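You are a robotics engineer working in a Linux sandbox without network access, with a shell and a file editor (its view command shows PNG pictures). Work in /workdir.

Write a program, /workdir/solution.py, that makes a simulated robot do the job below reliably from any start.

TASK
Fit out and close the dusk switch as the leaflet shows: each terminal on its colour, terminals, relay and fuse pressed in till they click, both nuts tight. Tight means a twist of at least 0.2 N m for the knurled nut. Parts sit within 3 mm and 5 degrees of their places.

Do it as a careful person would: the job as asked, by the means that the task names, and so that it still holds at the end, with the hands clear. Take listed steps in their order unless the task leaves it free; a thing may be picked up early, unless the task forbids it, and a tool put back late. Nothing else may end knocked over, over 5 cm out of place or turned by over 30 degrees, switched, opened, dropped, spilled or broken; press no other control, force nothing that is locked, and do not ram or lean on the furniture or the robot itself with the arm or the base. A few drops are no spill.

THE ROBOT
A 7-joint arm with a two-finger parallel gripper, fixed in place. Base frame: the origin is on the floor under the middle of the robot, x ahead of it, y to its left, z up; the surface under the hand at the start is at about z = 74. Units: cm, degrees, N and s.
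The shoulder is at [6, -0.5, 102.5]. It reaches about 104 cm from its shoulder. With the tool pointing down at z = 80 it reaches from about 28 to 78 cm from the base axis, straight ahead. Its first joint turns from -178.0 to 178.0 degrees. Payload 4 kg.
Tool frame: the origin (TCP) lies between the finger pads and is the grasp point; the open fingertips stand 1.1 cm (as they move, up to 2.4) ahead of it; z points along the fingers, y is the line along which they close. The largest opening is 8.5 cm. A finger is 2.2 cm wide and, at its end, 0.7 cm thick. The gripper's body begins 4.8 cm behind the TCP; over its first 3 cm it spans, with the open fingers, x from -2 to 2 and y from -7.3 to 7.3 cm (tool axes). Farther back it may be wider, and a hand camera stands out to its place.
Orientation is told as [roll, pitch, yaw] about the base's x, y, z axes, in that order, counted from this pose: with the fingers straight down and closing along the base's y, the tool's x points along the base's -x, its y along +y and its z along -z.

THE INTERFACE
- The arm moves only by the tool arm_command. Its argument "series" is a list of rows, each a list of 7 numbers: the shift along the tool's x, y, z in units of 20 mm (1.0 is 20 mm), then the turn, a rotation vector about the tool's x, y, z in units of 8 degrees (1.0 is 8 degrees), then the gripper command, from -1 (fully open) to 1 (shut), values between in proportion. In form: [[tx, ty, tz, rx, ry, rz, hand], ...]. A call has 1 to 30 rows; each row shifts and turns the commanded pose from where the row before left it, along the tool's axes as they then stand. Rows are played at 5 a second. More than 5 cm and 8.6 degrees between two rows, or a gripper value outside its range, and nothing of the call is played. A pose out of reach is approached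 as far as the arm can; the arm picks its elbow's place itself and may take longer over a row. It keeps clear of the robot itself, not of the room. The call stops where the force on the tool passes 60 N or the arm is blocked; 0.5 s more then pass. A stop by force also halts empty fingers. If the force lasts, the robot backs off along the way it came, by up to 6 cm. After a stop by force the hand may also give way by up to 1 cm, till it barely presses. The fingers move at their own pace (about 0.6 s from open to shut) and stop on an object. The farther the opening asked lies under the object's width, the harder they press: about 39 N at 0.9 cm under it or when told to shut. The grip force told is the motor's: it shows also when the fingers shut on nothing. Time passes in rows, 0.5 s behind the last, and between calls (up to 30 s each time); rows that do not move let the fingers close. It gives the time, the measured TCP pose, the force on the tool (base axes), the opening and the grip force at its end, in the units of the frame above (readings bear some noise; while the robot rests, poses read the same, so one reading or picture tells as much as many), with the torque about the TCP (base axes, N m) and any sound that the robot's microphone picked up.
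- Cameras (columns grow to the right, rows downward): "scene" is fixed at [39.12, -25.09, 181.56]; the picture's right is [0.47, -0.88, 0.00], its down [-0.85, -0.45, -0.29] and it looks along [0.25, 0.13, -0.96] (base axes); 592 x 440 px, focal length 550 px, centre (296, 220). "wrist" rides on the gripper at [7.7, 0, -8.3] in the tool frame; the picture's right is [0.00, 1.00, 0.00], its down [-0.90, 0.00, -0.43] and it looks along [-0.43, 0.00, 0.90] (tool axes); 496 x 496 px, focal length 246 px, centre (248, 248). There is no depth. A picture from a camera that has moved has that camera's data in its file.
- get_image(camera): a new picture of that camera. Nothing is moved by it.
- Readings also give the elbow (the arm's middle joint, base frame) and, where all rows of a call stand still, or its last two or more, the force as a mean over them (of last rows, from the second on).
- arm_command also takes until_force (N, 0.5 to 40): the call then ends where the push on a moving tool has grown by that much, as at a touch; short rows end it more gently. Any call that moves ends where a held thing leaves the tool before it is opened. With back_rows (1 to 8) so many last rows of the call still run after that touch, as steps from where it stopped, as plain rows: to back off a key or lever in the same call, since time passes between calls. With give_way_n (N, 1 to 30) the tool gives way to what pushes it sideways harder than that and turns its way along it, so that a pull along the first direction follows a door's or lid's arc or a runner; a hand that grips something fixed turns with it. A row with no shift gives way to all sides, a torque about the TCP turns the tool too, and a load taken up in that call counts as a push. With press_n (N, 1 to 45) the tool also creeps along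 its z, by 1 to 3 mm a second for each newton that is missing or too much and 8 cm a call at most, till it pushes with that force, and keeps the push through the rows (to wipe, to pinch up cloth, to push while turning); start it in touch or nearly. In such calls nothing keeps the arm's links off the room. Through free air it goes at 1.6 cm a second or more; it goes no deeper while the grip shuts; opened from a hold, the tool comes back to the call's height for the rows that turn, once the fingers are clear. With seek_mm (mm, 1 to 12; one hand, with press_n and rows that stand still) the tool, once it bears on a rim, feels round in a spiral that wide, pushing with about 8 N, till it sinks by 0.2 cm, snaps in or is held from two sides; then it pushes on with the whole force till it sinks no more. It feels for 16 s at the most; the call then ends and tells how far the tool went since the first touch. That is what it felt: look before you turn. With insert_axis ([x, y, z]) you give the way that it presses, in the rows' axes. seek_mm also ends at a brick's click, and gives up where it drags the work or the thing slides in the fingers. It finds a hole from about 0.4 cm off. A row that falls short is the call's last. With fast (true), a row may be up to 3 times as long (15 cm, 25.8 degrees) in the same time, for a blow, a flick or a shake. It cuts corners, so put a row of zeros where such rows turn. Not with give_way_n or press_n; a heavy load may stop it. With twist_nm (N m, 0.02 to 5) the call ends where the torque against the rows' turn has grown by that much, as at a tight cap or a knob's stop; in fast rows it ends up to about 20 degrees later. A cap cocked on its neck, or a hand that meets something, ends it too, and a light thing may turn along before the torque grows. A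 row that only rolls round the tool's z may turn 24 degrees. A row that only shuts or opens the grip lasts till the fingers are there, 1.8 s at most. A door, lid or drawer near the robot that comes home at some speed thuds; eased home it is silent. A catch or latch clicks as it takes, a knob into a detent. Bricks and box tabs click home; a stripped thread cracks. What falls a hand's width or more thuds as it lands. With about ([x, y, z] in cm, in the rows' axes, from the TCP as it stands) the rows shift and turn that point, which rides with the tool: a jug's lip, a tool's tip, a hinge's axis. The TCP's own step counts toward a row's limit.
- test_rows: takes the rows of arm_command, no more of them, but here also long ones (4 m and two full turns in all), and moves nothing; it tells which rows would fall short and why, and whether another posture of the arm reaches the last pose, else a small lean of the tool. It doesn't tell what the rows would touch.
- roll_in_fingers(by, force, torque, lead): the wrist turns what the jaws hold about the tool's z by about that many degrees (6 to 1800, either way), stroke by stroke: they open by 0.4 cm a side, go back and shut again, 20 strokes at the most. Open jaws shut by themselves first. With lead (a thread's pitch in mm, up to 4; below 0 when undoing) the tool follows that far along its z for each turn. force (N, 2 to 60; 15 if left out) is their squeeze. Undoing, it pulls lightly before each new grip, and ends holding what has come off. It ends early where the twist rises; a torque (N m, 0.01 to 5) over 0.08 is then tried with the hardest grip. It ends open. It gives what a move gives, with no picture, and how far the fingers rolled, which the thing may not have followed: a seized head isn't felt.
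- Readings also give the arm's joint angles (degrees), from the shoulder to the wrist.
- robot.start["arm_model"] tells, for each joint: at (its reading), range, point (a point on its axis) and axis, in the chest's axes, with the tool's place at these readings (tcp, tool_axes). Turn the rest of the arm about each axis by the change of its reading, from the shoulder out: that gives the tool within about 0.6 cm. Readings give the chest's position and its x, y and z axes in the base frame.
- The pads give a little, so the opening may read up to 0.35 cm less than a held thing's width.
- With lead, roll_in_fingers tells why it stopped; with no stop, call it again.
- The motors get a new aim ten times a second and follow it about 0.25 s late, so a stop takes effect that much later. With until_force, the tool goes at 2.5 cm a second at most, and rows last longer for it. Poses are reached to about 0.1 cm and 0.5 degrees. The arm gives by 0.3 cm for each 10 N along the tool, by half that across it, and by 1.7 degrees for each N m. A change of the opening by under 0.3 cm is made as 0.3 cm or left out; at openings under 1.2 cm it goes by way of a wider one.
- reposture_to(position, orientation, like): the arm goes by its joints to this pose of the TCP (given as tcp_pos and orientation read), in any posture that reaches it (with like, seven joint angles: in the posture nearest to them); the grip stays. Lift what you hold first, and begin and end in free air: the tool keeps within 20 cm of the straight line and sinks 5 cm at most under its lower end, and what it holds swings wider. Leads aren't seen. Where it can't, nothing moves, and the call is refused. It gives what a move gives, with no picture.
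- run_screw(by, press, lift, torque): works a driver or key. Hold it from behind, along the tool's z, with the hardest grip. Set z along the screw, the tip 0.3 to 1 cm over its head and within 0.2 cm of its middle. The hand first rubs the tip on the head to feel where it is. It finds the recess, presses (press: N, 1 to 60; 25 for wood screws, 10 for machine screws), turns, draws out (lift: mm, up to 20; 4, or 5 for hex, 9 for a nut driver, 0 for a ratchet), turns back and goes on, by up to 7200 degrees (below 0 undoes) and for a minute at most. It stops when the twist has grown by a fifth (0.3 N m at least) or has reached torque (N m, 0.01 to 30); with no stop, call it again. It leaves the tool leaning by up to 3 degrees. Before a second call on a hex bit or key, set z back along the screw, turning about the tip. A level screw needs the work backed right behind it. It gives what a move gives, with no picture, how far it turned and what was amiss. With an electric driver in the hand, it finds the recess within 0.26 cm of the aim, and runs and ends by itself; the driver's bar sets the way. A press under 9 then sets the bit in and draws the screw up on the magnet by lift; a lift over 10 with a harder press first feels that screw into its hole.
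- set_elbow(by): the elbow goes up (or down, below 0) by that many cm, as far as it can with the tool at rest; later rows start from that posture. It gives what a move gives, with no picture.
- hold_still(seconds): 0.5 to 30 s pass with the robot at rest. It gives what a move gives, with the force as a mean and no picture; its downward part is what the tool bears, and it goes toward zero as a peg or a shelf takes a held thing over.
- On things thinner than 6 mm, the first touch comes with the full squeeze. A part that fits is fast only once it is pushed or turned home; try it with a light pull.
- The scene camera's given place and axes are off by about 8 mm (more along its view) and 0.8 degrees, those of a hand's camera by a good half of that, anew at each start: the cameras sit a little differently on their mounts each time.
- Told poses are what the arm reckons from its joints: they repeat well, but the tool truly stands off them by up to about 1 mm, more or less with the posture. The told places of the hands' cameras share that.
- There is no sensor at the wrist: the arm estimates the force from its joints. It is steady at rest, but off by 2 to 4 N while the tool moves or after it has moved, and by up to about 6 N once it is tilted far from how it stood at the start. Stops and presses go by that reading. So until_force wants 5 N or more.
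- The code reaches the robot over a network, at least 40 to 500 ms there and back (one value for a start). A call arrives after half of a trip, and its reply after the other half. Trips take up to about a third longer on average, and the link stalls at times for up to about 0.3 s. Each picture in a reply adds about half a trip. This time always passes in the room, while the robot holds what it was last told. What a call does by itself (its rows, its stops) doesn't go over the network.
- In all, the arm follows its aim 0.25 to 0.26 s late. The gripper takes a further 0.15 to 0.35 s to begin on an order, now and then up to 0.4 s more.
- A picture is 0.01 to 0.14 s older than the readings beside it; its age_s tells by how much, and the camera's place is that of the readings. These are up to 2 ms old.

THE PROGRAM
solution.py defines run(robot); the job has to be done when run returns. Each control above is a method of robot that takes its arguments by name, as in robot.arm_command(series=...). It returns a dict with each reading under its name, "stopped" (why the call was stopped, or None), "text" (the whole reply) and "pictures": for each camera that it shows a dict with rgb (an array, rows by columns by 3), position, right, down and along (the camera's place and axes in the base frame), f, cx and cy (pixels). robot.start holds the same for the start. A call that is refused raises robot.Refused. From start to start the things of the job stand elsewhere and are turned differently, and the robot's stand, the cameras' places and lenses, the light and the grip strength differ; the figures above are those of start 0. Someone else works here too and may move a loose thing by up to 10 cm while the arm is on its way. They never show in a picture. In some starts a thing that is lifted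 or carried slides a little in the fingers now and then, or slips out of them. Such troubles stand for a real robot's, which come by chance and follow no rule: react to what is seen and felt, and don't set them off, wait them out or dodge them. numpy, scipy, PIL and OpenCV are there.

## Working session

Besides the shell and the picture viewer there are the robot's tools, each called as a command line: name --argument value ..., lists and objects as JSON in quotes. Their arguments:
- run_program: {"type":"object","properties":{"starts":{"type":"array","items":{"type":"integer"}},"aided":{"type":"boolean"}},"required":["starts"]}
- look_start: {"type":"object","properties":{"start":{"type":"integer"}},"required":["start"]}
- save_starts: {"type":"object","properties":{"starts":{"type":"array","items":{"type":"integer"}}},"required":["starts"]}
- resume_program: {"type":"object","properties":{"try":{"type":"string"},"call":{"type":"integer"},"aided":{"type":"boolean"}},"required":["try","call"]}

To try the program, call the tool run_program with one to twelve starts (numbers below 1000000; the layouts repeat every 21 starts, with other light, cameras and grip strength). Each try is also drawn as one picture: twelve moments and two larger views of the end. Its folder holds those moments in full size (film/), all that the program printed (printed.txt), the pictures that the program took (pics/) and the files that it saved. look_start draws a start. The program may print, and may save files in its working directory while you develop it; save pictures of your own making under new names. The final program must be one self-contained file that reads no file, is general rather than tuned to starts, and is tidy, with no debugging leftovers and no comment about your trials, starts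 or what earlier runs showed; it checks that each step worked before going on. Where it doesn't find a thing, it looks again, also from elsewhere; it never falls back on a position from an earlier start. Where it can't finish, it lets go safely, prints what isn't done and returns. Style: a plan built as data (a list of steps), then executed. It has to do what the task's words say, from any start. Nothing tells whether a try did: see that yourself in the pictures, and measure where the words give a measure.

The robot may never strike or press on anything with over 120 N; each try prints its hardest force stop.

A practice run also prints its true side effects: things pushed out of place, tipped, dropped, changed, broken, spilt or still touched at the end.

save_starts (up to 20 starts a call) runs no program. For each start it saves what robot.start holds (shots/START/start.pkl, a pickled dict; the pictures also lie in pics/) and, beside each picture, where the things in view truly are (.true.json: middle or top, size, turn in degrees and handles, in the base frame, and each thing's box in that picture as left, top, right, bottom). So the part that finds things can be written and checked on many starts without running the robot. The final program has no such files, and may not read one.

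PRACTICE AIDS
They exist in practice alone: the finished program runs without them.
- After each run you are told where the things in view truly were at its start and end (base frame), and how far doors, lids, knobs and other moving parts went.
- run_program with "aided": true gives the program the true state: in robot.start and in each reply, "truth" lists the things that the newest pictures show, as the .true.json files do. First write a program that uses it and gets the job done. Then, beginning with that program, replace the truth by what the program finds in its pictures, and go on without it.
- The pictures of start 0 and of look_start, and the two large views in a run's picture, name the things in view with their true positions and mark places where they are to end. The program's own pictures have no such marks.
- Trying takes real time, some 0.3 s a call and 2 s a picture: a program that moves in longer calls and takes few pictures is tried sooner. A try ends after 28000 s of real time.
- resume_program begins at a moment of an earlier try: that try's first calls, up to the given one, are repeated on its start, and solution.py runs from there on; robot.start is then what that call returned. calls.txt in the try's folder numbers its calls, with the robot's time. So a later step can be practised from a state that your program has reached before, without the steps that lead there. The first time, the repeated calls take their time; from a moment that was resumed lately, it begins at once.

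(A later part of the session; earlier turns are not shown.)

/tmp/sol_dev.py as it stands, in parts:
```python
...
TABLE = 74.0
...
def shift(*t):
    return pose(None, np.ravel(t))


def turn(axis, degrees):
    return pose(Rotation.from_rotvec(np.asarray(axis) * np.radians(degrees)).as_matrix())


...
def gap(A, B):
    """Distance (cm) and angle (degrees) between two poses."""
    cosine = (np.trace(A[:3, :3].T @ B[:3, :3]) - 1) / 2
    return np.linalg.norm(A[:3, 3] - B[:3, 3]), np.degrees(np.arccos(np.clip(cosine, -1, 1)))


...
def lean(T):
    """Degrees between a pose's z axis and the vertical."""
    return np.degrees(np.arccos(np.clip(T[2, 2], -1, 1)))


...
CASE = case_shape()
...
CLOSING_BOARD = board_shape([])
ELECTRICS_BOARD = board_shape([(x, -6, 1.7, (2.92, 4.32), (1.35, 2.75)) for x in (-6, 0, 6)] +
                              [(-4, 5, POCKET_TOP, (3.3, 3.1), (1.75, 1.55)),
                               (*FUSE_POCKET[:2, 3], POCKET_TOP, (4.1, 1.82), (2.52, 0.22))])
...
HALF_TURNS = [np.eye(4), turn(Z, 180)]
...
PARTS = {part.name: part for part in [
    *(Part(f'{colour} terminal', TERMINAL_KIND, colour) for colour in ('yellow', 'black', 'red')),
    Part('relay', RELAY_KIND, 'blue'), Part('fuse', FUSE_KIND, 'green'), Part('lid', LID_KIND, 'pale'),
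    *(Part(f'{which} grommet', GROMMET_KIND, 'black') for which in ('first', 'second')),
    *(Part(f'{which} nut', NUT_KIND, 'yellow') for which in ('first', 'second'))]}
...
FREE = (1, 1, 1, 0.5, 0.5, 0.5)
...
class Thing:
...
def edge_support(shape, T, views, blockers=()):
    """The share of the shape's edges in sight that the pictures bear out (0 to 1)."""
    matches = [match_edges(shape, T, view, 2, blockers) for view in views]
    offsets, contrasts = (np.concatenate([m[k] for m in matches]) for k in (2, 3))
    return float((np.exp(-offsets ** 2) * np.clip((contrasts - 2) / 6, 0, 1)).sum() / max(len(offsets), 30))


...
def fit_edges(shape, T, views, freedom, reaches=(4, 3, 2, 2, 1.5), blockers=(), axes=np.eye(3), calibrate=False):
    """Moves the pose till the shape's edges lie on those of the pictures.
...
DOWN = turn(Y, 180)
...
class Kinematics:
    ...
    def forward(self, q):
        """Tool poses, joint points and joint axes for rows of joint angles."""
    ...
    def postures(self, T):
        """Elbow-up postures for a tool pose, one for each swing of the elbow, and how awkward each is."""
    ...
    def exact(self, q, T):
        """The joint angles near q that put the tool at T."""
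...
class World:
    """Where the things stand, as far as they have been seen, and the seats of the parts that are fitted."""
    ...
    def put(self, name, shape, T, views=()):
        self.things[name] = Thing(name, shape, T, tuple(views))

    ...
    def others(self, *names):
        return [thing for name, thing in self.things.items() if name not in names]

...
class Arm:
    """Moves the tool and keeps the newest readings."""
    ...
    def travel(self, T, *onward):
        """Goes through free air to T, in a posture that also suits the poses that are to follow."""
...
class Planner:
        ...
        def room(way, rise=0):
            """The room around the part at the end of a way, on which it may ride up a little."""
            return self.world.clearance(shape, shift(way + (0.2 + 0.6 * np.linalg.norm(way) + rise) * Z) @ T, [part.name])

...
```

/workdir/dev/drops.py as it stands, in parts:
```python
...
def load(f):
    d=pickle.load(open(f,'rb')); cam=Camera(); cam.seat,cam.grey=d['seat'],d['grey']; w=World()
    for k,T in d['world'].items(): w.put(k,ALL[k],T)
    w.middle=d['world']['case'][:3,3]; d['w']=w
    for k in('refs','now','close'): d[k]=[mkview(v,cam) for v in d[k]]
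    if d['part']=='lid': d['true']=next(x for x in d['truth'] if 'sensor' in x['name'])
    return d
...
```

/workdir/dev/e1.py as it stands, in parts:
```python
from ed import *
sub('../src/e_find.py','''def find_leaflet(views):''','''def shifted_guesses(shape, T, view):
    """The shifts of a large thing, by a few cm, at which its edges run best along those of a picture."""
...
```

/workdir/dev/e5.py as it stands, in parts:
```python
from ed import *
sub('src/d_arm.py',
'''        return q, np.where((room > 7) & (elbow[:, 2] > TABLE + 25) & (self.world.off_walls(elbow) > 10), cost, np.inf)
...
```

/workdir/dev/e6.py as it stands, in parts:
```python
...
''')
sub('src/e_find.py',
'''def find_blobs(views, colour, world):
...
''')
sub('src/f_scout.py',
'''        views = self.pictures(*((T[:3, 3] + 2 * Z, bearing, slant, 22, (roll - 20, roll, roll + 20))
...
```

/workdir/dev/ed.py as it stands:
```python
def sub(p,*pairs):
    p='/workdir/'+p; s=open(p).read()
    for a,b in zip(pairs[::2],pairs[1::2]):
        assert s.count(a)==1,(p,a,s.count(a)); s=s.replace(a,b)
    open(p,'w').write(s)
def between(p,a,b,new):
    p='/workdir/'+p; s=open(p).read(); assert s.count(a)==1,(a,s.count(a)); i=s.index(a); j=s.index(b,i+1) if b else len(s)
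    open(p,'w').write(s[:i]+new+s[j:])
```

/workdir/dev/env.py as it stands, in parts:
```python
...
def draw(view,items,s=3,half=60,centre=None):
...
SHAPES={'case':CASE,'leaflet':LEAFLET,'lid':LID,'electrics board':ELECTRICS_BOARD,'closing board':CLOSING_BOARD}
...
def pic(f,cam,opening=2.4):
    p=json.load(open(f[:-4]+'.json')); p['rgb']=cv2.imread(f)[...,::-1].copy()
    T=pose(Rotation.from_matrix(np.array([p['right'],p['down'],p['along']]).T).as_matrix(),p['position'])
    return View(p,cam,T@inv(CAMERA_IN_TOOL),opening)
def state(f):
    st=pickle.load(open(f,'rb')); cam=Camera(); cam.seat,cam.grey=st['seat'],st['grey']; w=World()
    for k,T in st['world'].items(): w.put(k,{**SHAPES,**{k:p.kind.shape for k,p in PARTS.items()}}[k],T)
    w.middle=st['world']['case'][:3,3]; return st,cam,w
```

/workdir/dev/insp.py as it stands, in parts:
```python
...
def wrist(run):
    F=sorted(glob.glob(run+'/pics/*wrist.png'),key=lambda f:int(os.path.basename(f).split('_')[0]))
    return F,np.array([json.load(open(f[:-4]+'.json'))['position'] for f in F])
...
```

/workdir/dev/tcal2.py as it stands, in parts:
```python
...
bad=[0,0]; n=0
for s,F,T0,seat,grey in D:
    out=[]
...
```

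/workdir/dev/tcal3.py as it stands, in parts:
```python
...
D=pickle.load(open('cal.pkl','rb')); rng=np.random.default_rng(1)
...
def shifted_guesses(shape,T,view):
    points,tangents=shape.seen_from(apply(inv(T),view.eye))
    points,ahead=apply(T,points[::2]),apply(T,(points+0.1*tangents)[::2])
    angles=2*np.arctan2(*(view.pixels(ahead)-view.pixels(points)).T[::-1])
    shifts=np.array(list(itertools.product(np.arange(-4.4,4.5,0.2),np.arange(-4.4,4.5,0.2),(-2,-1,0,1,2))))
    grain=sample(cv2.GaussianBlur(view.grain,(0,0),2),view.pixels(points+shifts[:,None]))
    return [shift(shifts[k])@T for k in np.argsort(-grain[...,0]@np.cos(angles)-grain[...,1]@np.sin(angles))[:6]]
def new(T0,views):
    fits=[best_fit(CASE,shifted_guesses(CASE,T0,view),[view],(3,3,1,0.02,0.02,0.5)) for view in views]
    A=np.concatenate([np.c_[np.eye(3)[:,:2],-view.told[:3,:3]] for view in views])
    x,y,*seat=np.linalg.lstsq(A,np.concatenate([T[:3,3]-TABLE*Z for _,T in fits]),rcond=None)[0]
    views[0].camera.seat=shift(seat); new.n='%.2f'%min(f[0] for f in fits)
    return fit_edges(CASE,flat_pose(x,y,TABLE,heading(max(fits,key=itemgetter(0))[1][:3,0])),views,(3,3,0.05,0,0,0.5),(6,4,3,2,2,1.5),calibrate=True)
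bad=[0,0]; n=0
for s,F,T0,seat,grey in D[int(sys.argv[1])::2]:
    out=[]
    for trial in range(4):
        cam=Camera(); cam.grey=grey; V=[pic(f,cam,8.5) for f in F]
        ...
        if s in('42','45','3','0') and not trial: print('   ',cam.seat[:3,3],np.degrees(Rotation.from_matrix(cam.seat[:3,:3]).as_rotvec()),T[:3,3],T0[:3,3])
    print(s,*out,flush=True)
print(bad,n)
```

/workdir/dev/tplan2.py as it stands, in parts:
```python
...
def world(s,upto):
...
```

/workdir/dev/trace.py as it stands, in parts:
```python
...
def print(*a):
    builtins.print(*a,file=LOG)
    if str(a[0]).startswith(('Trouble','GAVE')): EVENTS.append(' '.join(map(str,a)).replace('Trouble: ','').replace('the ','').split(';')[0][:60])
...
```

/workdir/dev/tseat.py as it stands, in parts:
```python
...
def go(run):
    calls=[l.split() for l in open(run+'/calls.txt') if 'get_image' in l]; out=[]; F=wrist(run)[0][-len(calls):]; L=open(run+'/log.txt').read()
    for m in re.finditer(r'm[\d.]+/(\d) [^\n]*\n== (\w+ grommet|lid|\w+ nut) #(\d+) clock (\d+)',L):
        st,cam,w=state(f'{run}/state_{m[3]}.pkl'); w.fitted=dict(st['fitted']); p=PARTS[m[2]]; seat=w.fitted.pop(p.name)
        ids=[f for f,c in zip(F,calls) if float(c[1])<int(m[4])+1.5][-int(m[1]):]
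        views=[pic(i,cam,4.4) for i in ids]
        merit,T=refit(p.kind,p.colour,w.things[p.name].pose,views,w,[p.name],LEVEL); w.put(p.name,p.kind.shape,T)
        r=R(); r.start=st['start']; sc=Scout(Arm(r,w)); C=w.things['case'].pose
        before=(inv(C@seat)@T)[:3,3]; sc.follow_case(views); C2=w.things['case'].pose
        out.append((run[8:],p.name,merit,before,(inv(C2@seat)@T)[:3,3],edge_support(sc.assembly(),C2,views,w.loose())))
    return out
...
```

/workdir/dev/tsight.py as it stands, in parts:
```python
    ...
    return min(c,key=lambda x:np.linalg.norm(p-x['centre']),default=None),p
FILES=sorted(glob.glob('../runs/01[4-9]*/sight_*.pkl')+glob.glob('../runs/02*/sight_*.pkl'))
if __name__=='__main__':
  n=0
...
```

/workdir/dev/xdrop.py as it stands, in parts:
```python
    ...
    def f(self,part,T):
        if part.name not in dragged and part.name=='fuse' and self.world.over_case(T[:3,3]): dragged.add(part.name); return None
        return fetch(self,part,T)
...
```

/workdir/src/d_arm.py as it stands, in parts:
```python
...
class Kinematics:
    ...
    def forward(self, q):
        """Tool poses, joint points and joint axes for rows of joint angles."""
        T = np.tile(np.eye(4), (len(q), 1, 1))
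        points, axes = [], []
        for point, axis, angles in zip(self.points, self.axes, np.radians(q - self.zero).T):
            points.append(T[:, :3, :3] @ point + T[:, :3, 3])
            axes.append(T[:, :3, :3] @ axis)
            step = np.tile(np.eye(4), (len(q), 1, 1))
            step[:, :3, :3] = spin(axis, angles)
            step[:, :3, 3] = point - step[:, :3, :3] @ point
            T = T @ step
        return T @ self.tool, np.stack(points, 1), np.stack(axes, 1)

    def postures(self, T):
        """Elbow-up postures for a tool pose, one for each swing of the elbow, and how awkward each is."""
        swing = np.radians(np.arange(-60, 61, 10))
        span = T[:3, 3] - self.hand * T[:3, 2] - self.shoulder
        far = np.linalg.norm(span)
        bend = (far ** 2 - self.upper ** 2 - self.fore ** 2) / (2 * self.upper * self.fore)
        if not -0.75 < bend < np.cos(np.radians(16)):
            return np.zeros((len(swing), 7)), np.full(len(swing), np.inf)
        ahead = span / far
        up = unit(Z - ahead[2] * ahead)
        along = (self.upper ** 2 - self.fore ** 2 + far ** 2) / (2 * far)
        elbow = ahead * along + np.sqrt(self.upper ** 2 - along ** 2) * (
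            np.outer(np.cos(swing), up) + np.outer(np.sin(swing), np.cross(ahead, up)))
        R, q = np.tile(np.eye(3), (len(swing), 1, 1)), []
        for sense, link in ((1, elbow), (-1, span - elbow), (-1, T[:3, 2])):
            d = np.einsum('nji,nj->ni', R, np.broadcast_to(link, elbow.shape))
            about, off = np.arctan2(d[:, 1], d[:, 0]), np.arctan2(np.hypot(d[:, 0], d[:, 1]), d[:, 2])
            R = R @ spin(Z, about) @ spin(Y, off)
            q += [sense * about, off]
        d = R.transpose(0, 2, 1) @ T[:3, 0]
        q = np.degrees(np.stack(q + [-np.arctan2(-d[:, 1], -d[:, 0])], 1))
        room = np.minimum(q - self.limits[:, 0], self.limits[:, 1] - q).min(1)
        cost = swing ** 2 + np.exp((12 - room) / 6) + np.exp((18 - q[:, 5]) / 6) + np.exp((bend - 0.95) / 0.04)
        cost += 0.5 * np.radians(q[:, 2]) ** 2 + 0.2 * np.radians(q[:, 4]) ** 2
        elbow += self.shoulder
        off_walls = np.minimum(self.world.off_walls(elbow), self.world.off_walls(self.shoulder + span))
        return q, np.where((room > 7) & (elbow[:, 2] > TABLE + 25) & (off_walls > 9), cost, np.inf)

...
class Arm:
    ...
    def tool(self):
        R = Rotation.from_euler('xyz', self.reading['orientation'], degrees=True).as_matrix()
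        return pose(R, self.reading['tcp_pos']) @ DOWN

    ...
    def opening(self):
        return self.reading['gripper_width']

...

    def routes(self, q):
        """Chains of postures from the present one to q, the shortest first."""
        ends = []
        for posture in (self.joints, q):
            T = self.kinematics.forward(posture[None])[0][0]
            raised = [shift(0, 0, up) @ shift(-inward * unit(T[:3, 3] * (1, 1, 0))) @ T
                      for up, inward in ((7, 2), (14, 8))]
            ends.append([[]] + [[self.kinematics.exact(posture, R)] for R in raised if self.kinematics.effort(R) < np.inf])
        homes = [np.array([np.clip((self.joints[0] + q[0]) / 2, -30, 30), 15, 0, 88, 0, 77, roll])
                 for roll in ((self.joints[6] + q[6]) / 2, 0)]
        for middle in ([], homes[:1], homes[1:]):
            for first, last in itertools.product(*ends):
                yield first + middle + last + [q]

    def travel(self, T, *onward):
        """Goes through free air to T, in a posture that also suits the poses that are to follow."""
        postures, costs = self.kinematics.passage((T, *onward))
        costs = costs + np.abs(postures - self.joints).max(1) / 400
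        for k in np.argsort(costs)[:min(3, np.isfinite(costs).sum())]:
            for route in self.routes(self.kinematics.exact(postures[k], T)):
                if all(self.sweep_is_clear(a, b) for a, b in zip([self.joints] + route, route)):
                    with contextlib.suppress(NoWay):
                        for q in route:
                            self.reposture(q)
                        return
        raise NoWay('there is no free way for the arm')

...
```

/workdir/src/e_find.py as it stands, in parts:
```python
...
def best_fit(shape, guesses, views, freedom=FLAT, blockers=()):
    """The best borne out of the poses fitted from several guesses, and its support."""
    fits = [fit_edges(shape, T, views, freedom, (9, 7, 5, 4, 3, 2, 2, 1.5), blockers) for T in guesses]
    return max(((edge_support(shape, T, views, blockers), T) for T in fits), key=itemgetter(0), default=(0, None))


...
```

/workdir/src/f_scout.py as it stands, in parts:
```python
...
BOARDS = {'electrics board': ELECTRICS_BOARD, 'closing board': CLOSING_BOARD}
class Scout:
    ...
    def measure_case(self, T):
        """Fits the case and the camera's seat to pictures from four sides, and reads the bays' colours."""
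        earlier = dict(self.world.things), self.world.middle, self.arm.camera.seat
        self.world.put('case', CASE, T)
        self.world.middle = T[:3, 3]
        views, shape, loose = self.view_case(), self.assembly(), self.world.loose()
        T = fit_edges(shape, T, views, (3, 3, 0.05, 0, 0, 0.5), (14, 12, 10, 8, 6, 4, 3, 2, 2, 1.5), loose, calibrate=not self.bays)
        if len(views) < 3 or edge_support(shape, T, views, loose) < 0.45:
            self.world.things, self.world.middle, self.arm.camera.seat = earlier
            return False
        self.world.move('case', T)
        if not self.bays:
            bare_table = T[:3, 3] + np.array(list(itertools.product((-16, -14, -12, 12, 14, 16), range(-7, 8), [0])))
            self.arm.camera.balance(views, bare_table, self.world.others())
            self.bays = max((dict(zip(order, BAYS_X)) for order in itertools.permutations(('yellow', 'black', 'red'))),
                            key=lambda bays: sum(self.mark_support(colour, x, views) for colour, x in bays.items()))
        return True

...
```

View /tmp/m.png

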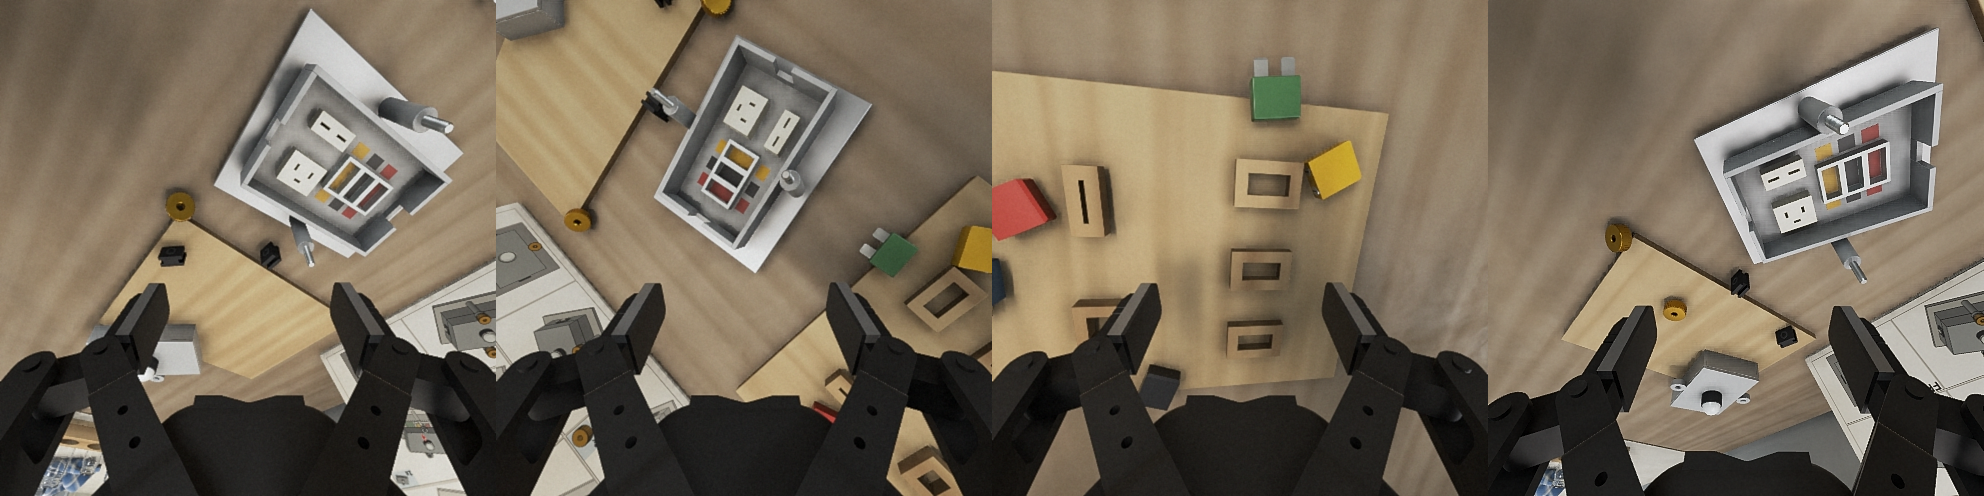

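```bash
cd /workdir/dev; sed -i "s#'../src/#'src/#" e1.py; python3 e1.py; cat > t45.py <<'E'
from insp import *
run='/workdir/runs/026_start45'
st,cam,w=state(run+'/state_173.pkl'); F,P=wrist(run)
V=[pic(f,cam,8.5) for f in F[3:7]]; T=w.things['case'].pose
T2=fit_edges(CASE,T,V,FREE,(4,3,2,2,1.5),calibrate=True); print(lean(T2),T2[:3,3],[edge_support(CASE,T2,[v]) for v in V],cam.seat[:3,3],np.degrees(Rotation.from_matrix(cam.seat[:3,:3]).as_rotvec()))
st,cam2,w=state(run+'/state_173.pkl'); cam.seat=cam2.seat
ims=[draw(v,[(CASE,T)],s=3,half=150,centre=T[:3,3]+2*Z) for v in V[:2]]
cv2.imwrite('/tmp/m.png',np.hstack(ims)[...,::-1])
E
python3 t45.py
```

```text
0.1240594615849475 [ 63.31 -15.35  73.87] [0.6800391336266121, 0.647669179319374, 0.6609079683625704, 0.7063850361716969] [-0.    0.34 -0.94] [-0.14 -0.34 -0.1 ]
```

View /tmp/m.png

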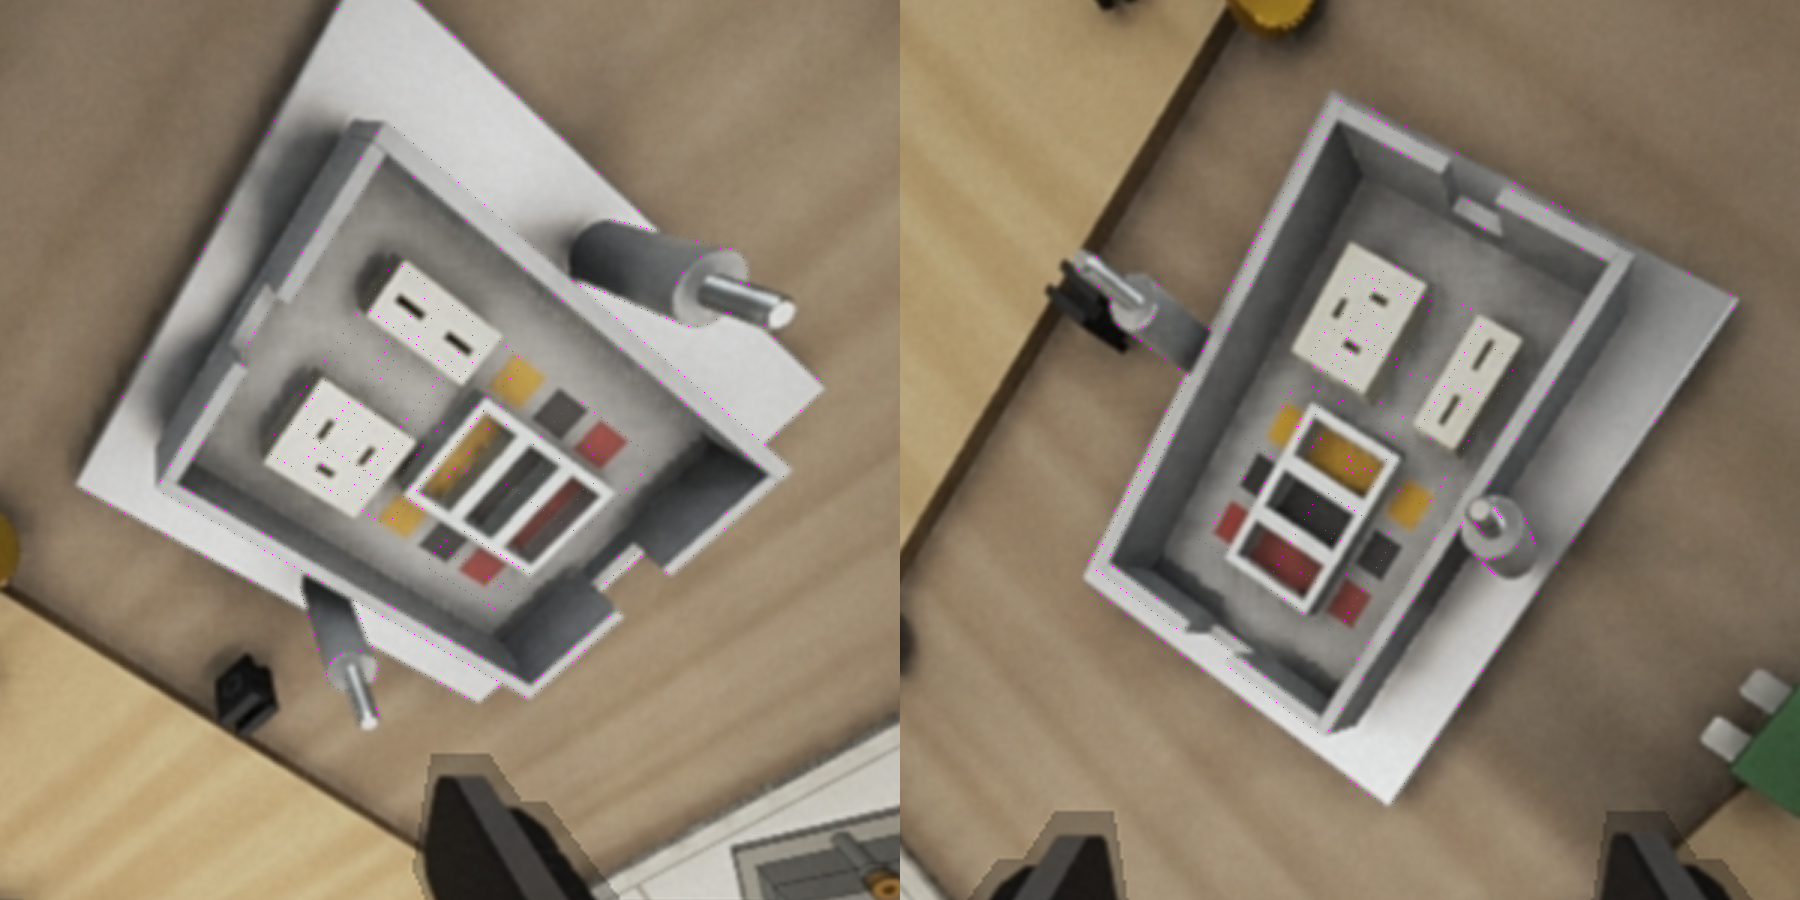

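```bash
cd /workdir/dev; cat > e1.py <<'E'
from ed import *
sub('src/e_find.py','''    """The pose of a large thing on the table, fitted to each picture and then to all of them.

    With calibrate, the differences between the pictures' own fits give the camera's seat.
    """
    fits = [best_fit(shape, shifted_guesses(shape, guess, view), [view], (3, 3, 1, 0.02, 0.02, 0.5), blockers) for view in views]
''','''    """The pose of a large thing on the table, either way round, fitted to each picture and then to all of them.

    With calibrate, the differences between the pictures' own fits give the camera's seat.
    """
    fits = max(([best_fit(shape, shifted_guesses(shape, guess @ half, view), [view], (3, 3, 1, 0.02, 0.02, 0.5), blockers)
                 for view in views] for half in HALF_TURNS), key=lambda fits: sum(support for support, _ in fits))
''')
E
python3 e1.py; python3 - <<'E'
s=open('tcal2.py').read()
a=s.index('def new'); b=s.index('bad=[0,0]')
s=s[:a]+'''def new(T0,views):
    new.n=''; return fit_from_all_sides(CASE,T0@turn(Z,180*rng.integers(2)),views,(),True)
'''+s[b:]
s=s.replace("for s,F,T0,seat,grey in D:","for s,F,T0,seat,grey in D[int(sys.argv[1])::2]:").replace("range(4)","range(2)").replace("print(s,*out,","print(s,*out,np.round(gap(T,T0),1),")
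open('tcal3.py','w').write(s)
E
(OMP_NUM_THREADS=1 timeout 570 python3 tcal3.py 0 > /tmp/c0 &  OMP_NUM_THREADS=1 timeout 570 python3 tcal3.py 1 > /tmp/c1; wait); cat /tmp/c0 /tmp/c1
```

```text
8 0.83:0.77>0.77(,6s) 0.78:0.77>0.77(,6s) [0. 0.]
56 0.75:0.88>0.89(,6s) 0.77:0.89>0.89(,6s) [0. 0.]
51 0.80:0.89>0.89(,6s) 0.79:0.20>0.89(,6s) [0. 0.]
    [-0.02  0.37 -0.99] [-0.12 -0.32 -0.03] [ 63.3  -15.35  73.93] [ 63.3  -15.35  73.92]
45 0.52:0.64>0.84(,6s) 0.54:0.64>0.84(,6s) [  0. 180.]
    [-0.2  -0.46 -0.24] [ 0.55 -0.51  0.03] [ 59.47 -12.49  74.02] [ 59.87 -11.76  74.  ]
42 0.83:0.30>0.89(,6s) [0.8 3.6]
19 0.88:0.88>0.88(,6s) 0.67:0.88>0.88(,7s) [0. 0.]
40 0.85:0.87>0.87(,6s) 0.72:0.87>0.87(,6s) [0. 0.]
36 0.63:0.89>0.89(,6s) 0.61:0.89>0.89(,6s) [0. 0.]
33 0.82:0.83>0.83(,6s) 0.45:0.28>0.83(,6s) [0. 0.]
29 0.84:0.86>0.86(,6s) 0.74:0.39>0.86(,6s) [0. 0.]
27 0.77:0.85>0.85(,6s) 0.76:0.85>0.85(,6s) [0. 0.]
23 0.85:0.87>0.87(,6s) 0.84:0.87>0.87(,6s) [0. 0.]
9 0.82:0.87>0.87(,6s) 0.65:0.29>0.87(,6s) [0. 0.]
5 0.68:0.86>0.86(,6s) 0.48:0.38>0.86(,6s) [0. 0.]
17 0.62:0.84>0.84(,6s) 0.64:0.24>0.84(,6s) [0. 0.]
14 0.88:0.87>0.87(,6s) 0.84:0.87>0.87(,6s) [0. 0.]
7 0.80:0.87>0.86(,6s) 0.79:0.24>0.86(,6s) [0. 0.]
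2 0.85:0.88>0.88(,6s) 0.83:0.51>0.88(,6s) [0. 0.]
13 0.87:0.85>0.85(,6s) 0.56:0.29>0.85(,6s) [0. 0.]
10 0.86:0.87>0.87(,6s) 0.83:0.87>0.87(,6s) [0. 0.]
[10, 0] 39
58 0.83:0.82>0.82(,6s) 0.80:0.82>0.82(,6s) [0. 0.]
52 0.88:0.84>0.84(,6s) 0.79:0.84>0.84(,6s) [0. 0.]
47 0.83:0.88>0.88(,6s) 0.56:0.32>0.88(,6s) [0. 0.]
44 0.80:0.85>0.86(,6s) 0.69:0.85>0.85(,6s) [0. 0.]
4 0.74:0.82>0.82(,6s) 0.53:0.29>0.82(,6s) [0. 0.]
11 0.79:0.86>0.86(,6s) 0.52:0.86>0.86(,6s) [0. 0.]
38 0.89:0.86>0.86(,6s) 0.57:0.86>0.85(,6s) [0. 0.]
34 0.65:0.84>0.84(,6s) 0.85:0.84>0.84(,6s) [0. 0.]
31 0.74:0.85>0.85(,6s) 0.64:0.85>0.85(,6s) [0. 0.]
28 0.60:0.87>0.87(,6s) 0.77:0.32>0.87(,6s) [0. 0.]
25 0.84:0.86>0.86(,6s) 0.86:0.25>0.86(,7s) [0. 0.]
22 0.80:0.85>0.85(,6s) 0.79:0.85>0.85(,6s) [0. 0.]
6 0.82:0.87>0.88(,6s) 0.63:0.87>0.88(,6s) [0. 0.]
18 0.71:0.82>0.82(,6s) 0.90:0.82>0.82(,6s) [0. 0.]
15 0.68:0.86>0.86(,6s) 0.73:0.86>0.86(,6s) [0. 0.]
1 0.65:0.84>0.84(,6s) 0.61:0.26>0.84(,6s) [0. 0.]
    [-0.59  0.09  0.22] [-0.08 -0.12 -0.19] [ 63.34 -15.2   73.9 ] [ 63.34 -15.2   73.9 ]
3 0.59:0.73>0.72(,6s) 0.47:0.73>0.72(,6s) [0. 0.]
16 0.76:0.85>0.85(,6s) 0.57:0.31>0.85(,6s) [0. 0.]
12 0.77:0.88>0.88(,6s) 0.52:0.28>0.88(,6s) [0. 0.]
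    [ 0.23 -0.16 -0.35] [-0.21 -0.33 -0.22] [ 59.45 -12.42  74.12] [ 59.45 -12.42  74.12]
0 0.78:0.76>0.74(,6s) 0.79:0.76>0.74(,5s) [0. 0.]
[7, 0] 40
```

```bash
cd /workdir/dev; cat > e1.py <<'E'
from ed import *
sub('src/e_find.py','''def fit_from_all_sides(shape, guess, views, blockers, calibrate):
    """The pose of a large thing on the table, either way round, fitted to each picture and then to all of them.
''','''def fit_from_all_sides(shape, guesses, views, blockers, calibrate):
    """The pose of a large thing on the table near one of some guesses, fitted to each picture and then to all of them.
''','''guess @ half, view), [view], (3, 3, 1, 0.02, 0.02, 0.5), blockers)
                 for view in views] for half in HALF_TURNS)''','''guess, view), [view], (3, 3, 1, 0.02, 0.02, 0.5), blockers)
                 for view in views] for guess in guesses)''')
sub('src/f_scout.py','''        self.world.put('case', CASE, T)
        self.world.middle = T[:3, 3]
''','''        guesses = [T @ half for half in HALF_TURNS]
        if self.bays:
            guesses = [min(guesses, key=lambda guess: gap(guess, self.world.things['case'].pose)[1])]
        self.world.put('case', CASE, guesses[0])
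        self.world.middle = T[:3, 3]
''','fit_from_all_sides(shape, T, views','fit_from_all_sides(shape, guesses, views')
E
python3 e1.py; cat > tboard.py <<'E'
from insp import *
D=pickle.load(open('cal.pkl','rb'))
for s,F6,T0,seat,grey in D:
    run=os.path.dirname(os.path.dirname(F6[0])); F,P=wrist(run)
    S_=sorted(glob.glob(run+'/state_*.pkl'),key=lambda f:int(f.split('_')[-1][:-4])); st,cam,w=state(S_[0])
    if 'electrics board' not in w.things: print(s,'none'); continue
    V=[pic(f,cam,8.5) for f in F[7:11]]; o=[]
    bl=[t for t in w.others() if t.name in('case','lid','leaflet')]
    for name in BOARDS:
        T=w.things[name].pose
        o+=[best_fit(ELECTRICS_BOARD,[T@h],V,blockers=bl)[0] for h in HALF_TURNS]+[best_fit(CLOSING_BOARD,[T],V,blockers=bl)[0]]
    print(s,np.array(o))
E
python3 tboard.py
```

```text
8 [0.85 0.51 0.85 0.56 0.49 0.9 ]
58 [0.84 0.53 0.88 0.58 0.5  0.9 ]
56 [0.83 0.49 0.85 0.44 0.4  0.83]
52 [0.75 0.46 0.71 0.54 0.47 0.83]
51 [0.83 0.47 0.85 0.54 0.47 0.86]
47 [0.86 0.48 0.87 0.46 0.39 0.89]
45 [0.78 0.47 0.75 0.41 0.41 0.83]
44 [0.84 0.49 0.88 0.49 0.49 0.92]
42 none
4 [0.83 0.48 0.81 0.5  0.46 0.87]
19 [0.91 0.55 0.91 0.46 0.4  0.89]
11 [0.86 0.52 0.87 0.52 0.47 0.92]
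40 [0.78 0.47 0.75 0.38 0.32 0.7 ]
38 [0.88 0.55 0.91 0.6  0.5  0.91]
36 [0.83 0.48 0.84 0.46 0.44 0.91]
34 [0.87 0.52 0.85 0.6  0.54 0.91]
33 [0.81 0.53 0.79 0.5  0.59 0.86]
31 [0.83 0.51 0.81 0.57 0.5  0.9 ]
29 [0.83 0.51 0.83 0.49 0.43 0.82]
28 [0.78 0.47 0.77 0.59 0.46 0.77]
27 [0.78 0.47 0.77 0.46 0.45 0.77]
25 [0.86 0.49 0.89 0.48 0.44 0.85]
23 [0.82 0.48 0.85 0.47 0.48 0.87]
22 [0.86 0.5  0.91 0.66 0.52 0.92]
9 [0.81 0.5  0.84 0.58 0.49 0.86]
6 [0.83 0.48 0.84 0.48 0.5  0.84]
5 [0.9  0.55 0.92 0.48 0.42 0.91]
18 [0.89 0.57 0.92 0.52 0.44 0.89]
17 [0.86 0.53 0.92 0.32 0.32 0.6 ]
15 [0.79 0.48 0.82 0.47 0.45 0.89]
14 [0.85 0.5  0.88 0.43 0.46 0.87]
1 [0.86 0.52 0.88 0.64 0.52 0.89]
7 [0.83 0.48 0.85 0.47 0.59 0.8 ]
3 [0.78 0.48 0.79 0.39 0.4  0.84]
2 [0.83 0.46 0.84 0.46 0.46 0.87]
16 [0.89 0.53 0.9  0.57 0.48 0.93]
13 [0.85 0.5  0.84 0.57 0.54 0.89]
12 [0.82 0.49 0.79 0.55 0.45 0.81]
10 [0.76 0.46 0.76 0.51 0.44 0.77]
0 [0.81 0.52 0.9  0.51 0.45 0.88]
```

```bash
cd /workdir/dev; cat > troute.py <<'E'
from insp import *
import collections
def cases():
    for run in sorted(glob.glob('/workdir/runs/025_start*'))+['/workdir/runs/026_start45']:
        st=pickle.load(open(sorted(glob.glob(run+'/state_*.pkl'))[0],'rb'))
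        S_=[pickle.load(open(f,'rb')) for f in sorted(glob.glob(run+'/sight_*.pkl'))]; N=[int(f[-8:-4]) for f in sorted(glob.glob(run+'/sight_*.pkl'))]
        calls=[l.split()[-1] for l in open(run+'/calls.txt')]
        for a,b,n,m in zip(S_,S_[1:],N,N[1:]):
            if a['part']==b['part'] and calls[n].startswith('rep') and m-n<12 and not a['host']:
                yield run[-7:]+f'#{n}',st,a,b
class Rb:
    Refused=KeyError
def arm_for(st,a):
    w=World()
    for k,T in a['world'].items(): w.put(k,{**SHAPES,**{k:p.kind.shape for k,p in PARTS.items()}}[k],T)
    w.middle=a['world']['case'][:3,3]; r=Rb(); r.start=st['start']; arm=Arm(r,w)
    q,c=arm.kinematics.postures(a['tool']); q=arm.kinematics.exact(q[c.argmin()],a['tool'])
    arm.reading={'joint angles':q,'gripper_width':a['opening'],'tcp_pos':a['tool'][:3,3],'orientation':Rotation.from_matrix((a['tool']@DOWN)[:3,:3]).as_euler('xyz',degrees=True)}
    arm.load=Thing(a['part'],PARTS[a['part']].kind.shape,a['after']); return arm
if __name__=='__main__':
    H=[]; Xm=[]; L=[]; t=time.time()
    for tag,st,a,b in cases():
        arm=arm_for(st,a); way=[arm.joints]; arm.reposture=way.append
        T=b['tool'] if b['host'] else shift(4.5*Z)@b['tool']
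        try: arm.travel(T)
        except NoWay: print(tag,'noway'); continue
        P=np.concatenate([arm.kinematics.forward(np.linspace(p,q,12))[0][:,:3,3] for p,q in zip(way,way[1:])])
        H.append(P[:,2].max()-max(P[0,2],P[-1,2])); Xm.append(P[:,0].min()); L.append((len(way)-1,P[:,2].max()-TABLE,np.abs(np.diff(way,axis=0)).max(1).sum()))
        if H[-1]>10 or Xm[-1]<32: print(tag,a['part'],len(way)-1,P[0],P[-1],'zmax %.0f xmin %.0f'%(P[:,2].max(),Xm[-1]),np.round(way[-1]-way[0]))
    print(len(H),'extra height pct',np.percentile(H,[50,75,90,95,100]),'height',np.percentile(np.array(L)[:,1],[50,75,90,95,100]),'xmin',np.percentile(Xm,[0,5,10,25]),collections.Counter(int(l[0]) for l in L),'mean joint travel',np.mean(L,0)[2],time.time()-t)
E
python3 troute.py | tail -50
```

```text
start23#373 yellow terminal 2 [72.42 10.11 83.72] [40.25 26.8  82.87] zmax 98 xmin 40 [-17.  13. -11.  13. -69.  41.  21.]
start23#509 relay 2 [39.35 27.84 82.18] [38.24 29.48 83.48] zmax 97 xmin 27 [  71.  -22.   23.   -3.   76.   -4. -103.]
start23#670 fuse 2 [47.73  0.52 82.29] [66.09 12.87 86.15] zmax 100 xmin 48 [-44. -18. -40.  -4.  14. -35. 260.]
start23#808 first grommet 2 [ 39.05 -26.79  82.73] [ 37.77 -30.1   83.02] zmax 90 xmin 24 [ -66.   17.  -13.  -36. -112.   29.  115.]
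start25#173 black terminal 2 [ 38.91 -27.08  82.89] [ 37.71 -30.02  82.86] zmax 97 xmin 23 [-57.  32. -11. -38. -92.  53.  83.]
start25#403 yellow terminal 2 [63.6  12.71 83.72] [40.34 27.09 82.86] zmax 98 xmin 39 [-26.  17. -11.   3. -79.  33.  61.]
start25#490 relay 2 [74.22 29.7  82.97] [38.43 29.74 83.55] zmax 105 xmin 38 [ 60. -26.  11.  22. 116.   8. -89.]
start25#636 fuse 2 [39.88 27.06 82.38] [66.99 16.15 85.93] zmax 100 xmin 39 [ 22. -18.   8.  -6.  99. -32. -35.]
start27#146 black terminal 2 [53.52 24.69 83.89] [41.92 -2.91 83.28] zmax 97 xmin 34 [-97.  14. -23.  16. -60.  11.  84.]
start27#243 red terminal 2 [72.3  23.1  83.66] [ 42.76 -10.47  83.1 ] zmax 97 xmin 35 [-48. -25. -32.  58.  28. -15. 142.]
start27#274 red terminal 2 [ 41.31 -10.49  82.84] [42.48 -7.46 82.93] zmax 97 xmin 27 [ 77.  31.  23. -27.  87.  37. -97.]
start27#618 fuse 2 [34.86 34.25 82.32] [60.48 16.75 86.03] zmax 100 xmin 35 [-17. -25. -22.  29. 112. -54. -53.]
start28#593 fuse 2 [37.08 32.69 82.37] [61.83 16.92 86.  ] zmax 100 xmin 36 [ -5. -17. -20.   5. 126. -33. -54.]
start29#170 black terminal 2 [44.2   9.96 82.74] [45.42  7.07 82.9 ] zmax 97 xmin 30 [-72.  32. -23. -29. -87.  39.  91.]
start29#277 red terminal 2 [58.45 35.16 83.74] [45.4   7.07 82.51] zmax 98 xmin 43 [-80.  18. -22.   8. -65.  36.  34.]
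start29#380 yellow terminal 2 [76.43 27.31 83.36] [ 39.87 -26.72  83.08] zmax 97 xmin 33 [ -35.  -19.   13.   50.   25.    5. -176.]
start29#412 yellow terminal 2 [ 39.07 -25.75  82.78] [ 37.79 -28.57  82.78] zmax 97 xmin 23 [-58.  32. -11. -38. -92.  53.  86.]
start29#507 relay 2 [71.06 28.93 83.59] [47.7  10.78 83.3 ] zmax 98 xmin 47 [ 41. -10.  12.  52.  70.  -1. -64.]
start29#638 fuse 2 [ 37.53 -28.15  82.32] [63.55 24.79 86.05] zmax 100 xmin 38 [113. -17.  12.  -5.  77. -40. -34.]
start31#146 black terminal 2 [69.99  4.08 83.69] [ 34.61 -32.59  82.93] zmax 105 xmin 35 [-98.  17. -11.   1. -69.  44.  40.]
start31#234 red terminal 2 [57.01  1.01 83.68] [ 34.59 -32.57  82.87] zmax 98 xmin 35 [-109.   28.  -47.  -35.   39.   58.  248.]
start31#320 yellow terminal 2 [48.86 -2.69 83.2 ] [ 34.63 -32.51  82.78] zmax 105 xmin 35 [-120.   27.  -66.  -45.   42.   50.  292.]
start31#439 relay 2 [ 35.27 -31.48  82.16] [ 36.67 -30.16  83.58] zmax 91 xmin 29 [  61.  -25.   11.   12.   79.  -25. -100.]
start31#532 fuse 2 [66.52  0.58 83.61] [ 36.06 -30.84  82.96] zmax 97 xmin 30 [ -35.  -21.   25.   41.  -21.  -25. -226.]
start31#563 fuse 2 [ 37.03 -29.22  82.26] [61.78  5.51 86.06] zmax 105 xmin 37 [-23. -19. -58.   4.  31. -30. 248.]
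start31#703 first grommet 2 [37.3  26.65 82.57] [40.06 24.41 82.99] zmax 97 xmin 28 [ -86.    1.  -29.  -20. -103.   11.  117.]
start33#315 red terminal 2 [ 45.12 -14.73  82.76] [ 44.25 -17.68  82.82] zmax 97 xmin 31 [-61.  28. -11. -24. -77.  38.  96.]
start33#418 yellow terminal 2 [53.8  -3.87 83.81] [ 45.7  -13.6   82.84] zmax 98 xmin 41 [ 30.  30.   4. -25. 103.  41. -70.]
start33#522 relay 2 [76.52  9.66 84.73] [ 45.83 -13.14  84.07] zmax 99 xmin 46 [ 26. -13.  12.  60.  71.  -6. -64.]
start33#654 fuse 2 [ 45.36 -13.81  82.3 ] [71.36  1.93 86.01] zmax 100 xmin 45 [-12. -14.   5. -12. -88. -33.   2.]
start34#144 black terminal 2 [73.8  31.18 83.76] [45.26  3.7  82.88] zmax 105 xmin 45 [-77.  -6. -23.  61. -58.  -1.  45.]
start34#509 red terminal 2 [44.46  4.84 82.83] [44.72  8.05 82.82] zmax 97 xmin 29 [ 71.  32.  23. -32.  89.  43. -92.]
start34#710 relay 2 [66.26 24.47 83.69] [44.78  7.56 83.36] zmax 97 xmin 37 [ 43.  -7.  12.  48.  69.  -4. -82.]
start34#834 fuse 2 [37.75 31.84 82.32] [64.03 21.22 86.01] zmax 100 xmin 38 [  5. -24.  -4.  19.  90. -56. -41.]
start36#264 red terminal 2 [76.66  9.27 83.66] [47.73 -8.39 82.85] zmax 98 xmin 48 [-54.  11. -11.  17. -24.  44. 296.]
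start36#571 fuse 3 [74.91 13.28 83.14] [67.18 11.46 86.03] zmax 105 xmin 47 [ -3. -15. -28.  -6. 182. -26. -28.]
start38#188 black terminal 2 [54.66  3.79 82.79] [ 38.21 -18.32  83.12] zmax 97 xmin 36 [ -84.   23.   -6.  -21. -109.   35.   89.]
start38#328 red terminal 2 [29.98 25.77 82.86] [37.52 29.9  82.84] zmax 90 xmin 26 [-59.  23. -12. -14. -65.  17. 121.]
start38#426 red terminal 2 [ 36.04 -27.23  82.81] [ 38.11 -18.38  82.88] zmax 97 xmin 21 [-53.  33. -23. -30. -86.  45.  87.]
start38#543 yellow terminal 2 [35.52 32.7  82.83] [37.36 30.   82.95] zmax 90 xmin 29 [-59.  18. -11.  -1. -68.  14. 110.]
start38#672 relay 2 [36.76 31.25 82.27] [35.02 32.69 83.6 ] zmax 91 xmin 30 [  54.  -26.   11.   21.   65.  -31. -101.]
start38#758 fuse 2 [67.32 10.46 83.87] [ 35.56 -28.97  83.21] zmax 97 xmin 29 [-58. -11.   0.  28.   5.   1.  42.]
start38#877 fuse 2 [31.32  4.62 82.31] [62.21 14.41 86.04] zmax 100 xmin 31 [-21. -13.  22.  -8. -91. -36.  23.]
start38#1023 first grommet 2 [ 41.76 -35.46  82.71] [ 37.98 -30.64  82.94] zmax 97 xmin 36 [  25.   24.   -5.  -57.  156.   52. -116.]
start38#1323 first nut 2 [ 35.39 -29.98  82.78] [ 34.96 -32.46  83.09] zmax 90 xmin 25 [ -45.   27.    7.  -41. -116.   40.  105.]
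start40#506 relay 2 [66.04 -0.27 83.78] [ 37.89 -30.32  83.88] zmax 98 xmin 32 [-93.  -9. -22.  49. -50. -17.  97.]
start40#632 fuse 2 [ 39.94 -27.05  82.22] [ 66.21 -13.04  86.09] zmax 100 xmin 40 [  -6.  -17.    7.   -4. -102.  -30.   23.]
start40#732 noway
start40#957 lid 2 [ 66.64 -66.46  86.28] [ 36.62 -31.18  85.72] zmax 100 xmin 31 [  35.  -25.   22.   57.    4.   38. -116.]
233 extra height pct [ 6.55  7.   14.   14.   21.9 ] height [16.74 20.37 24.37 26.03 31.12] xmin [21.32 29.43 32.53 37.22] Counter({2: 127, 1: 104, 3: 2}) mean joint travel 117.40808739130384 8.374919414520264
```

```bash
cd /workdir/dev; cat > e1.py <<'E'
from ed import *
sub('src/d_arm.py','''    def routes(self, q):
        """Chains of postures from the present one to q, the shortest first."""
''','''    def low_routes(self, q):
        """Chains of postures from the present one to q that keep the tool on the straight way, or a little over it."""
        kinematics = self.kinematics
        postures = np.linspace(self.joints, q, int(np.abs(q - self.joints).max() / 40) + 2)
        tools = kinematics.forward(postures)[0]
        tools[:, :3, 3] = np.linspace(tools[0, :3, 3], tools[-1, :3, 3], len(tools))
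        for rise, first, last in itertools.product((0, 3, 6, 10), (1, 0), (-1, None)):
            chain = np.reshape([kinematics.exact(posture, shift(rise * Z) @ T)
                                for posture, T in zip(postures[first:last], tools[first:last])], (-1, 7))
            if (kinematics.room(chain) > 5).all() and (chain[:, 5] > 10).all():
                yield [*chain, q]

    def high_routes(self, q):
        """Chains of postures from the present one to q, the shortest first."""
''','''        for k in np.argsort(costs)[:min(3, np.isfinite(costs).sum())]:
            for route in self.routes(self.kinematics.exact(postures[k], T)):
''','''        goals = [self.kinematics.exact(postures[k], T) for k in np.argsort(costs)[:min(3, np.isfinite(costs).sum())]]
        for routes, goal in itertools.product([self.low_routes] * bool(self.load) + [self.high_routes], goals):
            for route in routes(goal):
''','''        """Goes through free air to T, in a posture that also suits the poses that are to follow."""''',
'''        """Goes through free air to T, in a posture that also suits the poses that are to follow; a load is kept low."""''',
'''        room = np.minimum(q - self.limits[:, 0], self.limits[:, 1] - q).min(1)
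''','''        room = self.room(q)
''','''    def postures(self, T):''','''    def room(self, q):
        """How many degrees each row of joint angles is from the nearest limit."""
        return np.minimum(q - self.limits[:, 0], self.limits[:, 1] - q).min(1)

    def postures(self, T):''')
E
python3 e1.py; python3 troute.py | tail -30
```

```text
start38#328 red terminal 4 [29.98 25.77 82.86] [37.52 29.9  82.84] zmax 83 xmin 30 [-59.  23. -12. -14. -65.  17. 121.]
start38#877 fuse 3 [31.32  4.62 82.31] [62.21 14.41 86.04] zmax 86 xmin 31 [-21. -13.  22.  -8. -91. -36.  23.]
start40#732 noway
233 extra height pct [0.   0.4  2.9  3.   6.36] height [12.47 14.97 16.8  17.14 19.5 ] xmin [29.98 35.54 36.01 38.85] Counter({3: 69, 2: 66, 4: 23, 1: 22, 7: 17, 6: 14, 5: 14, 8: 8}) mean joint travel 113.33967713649675 15.33877182006836
```

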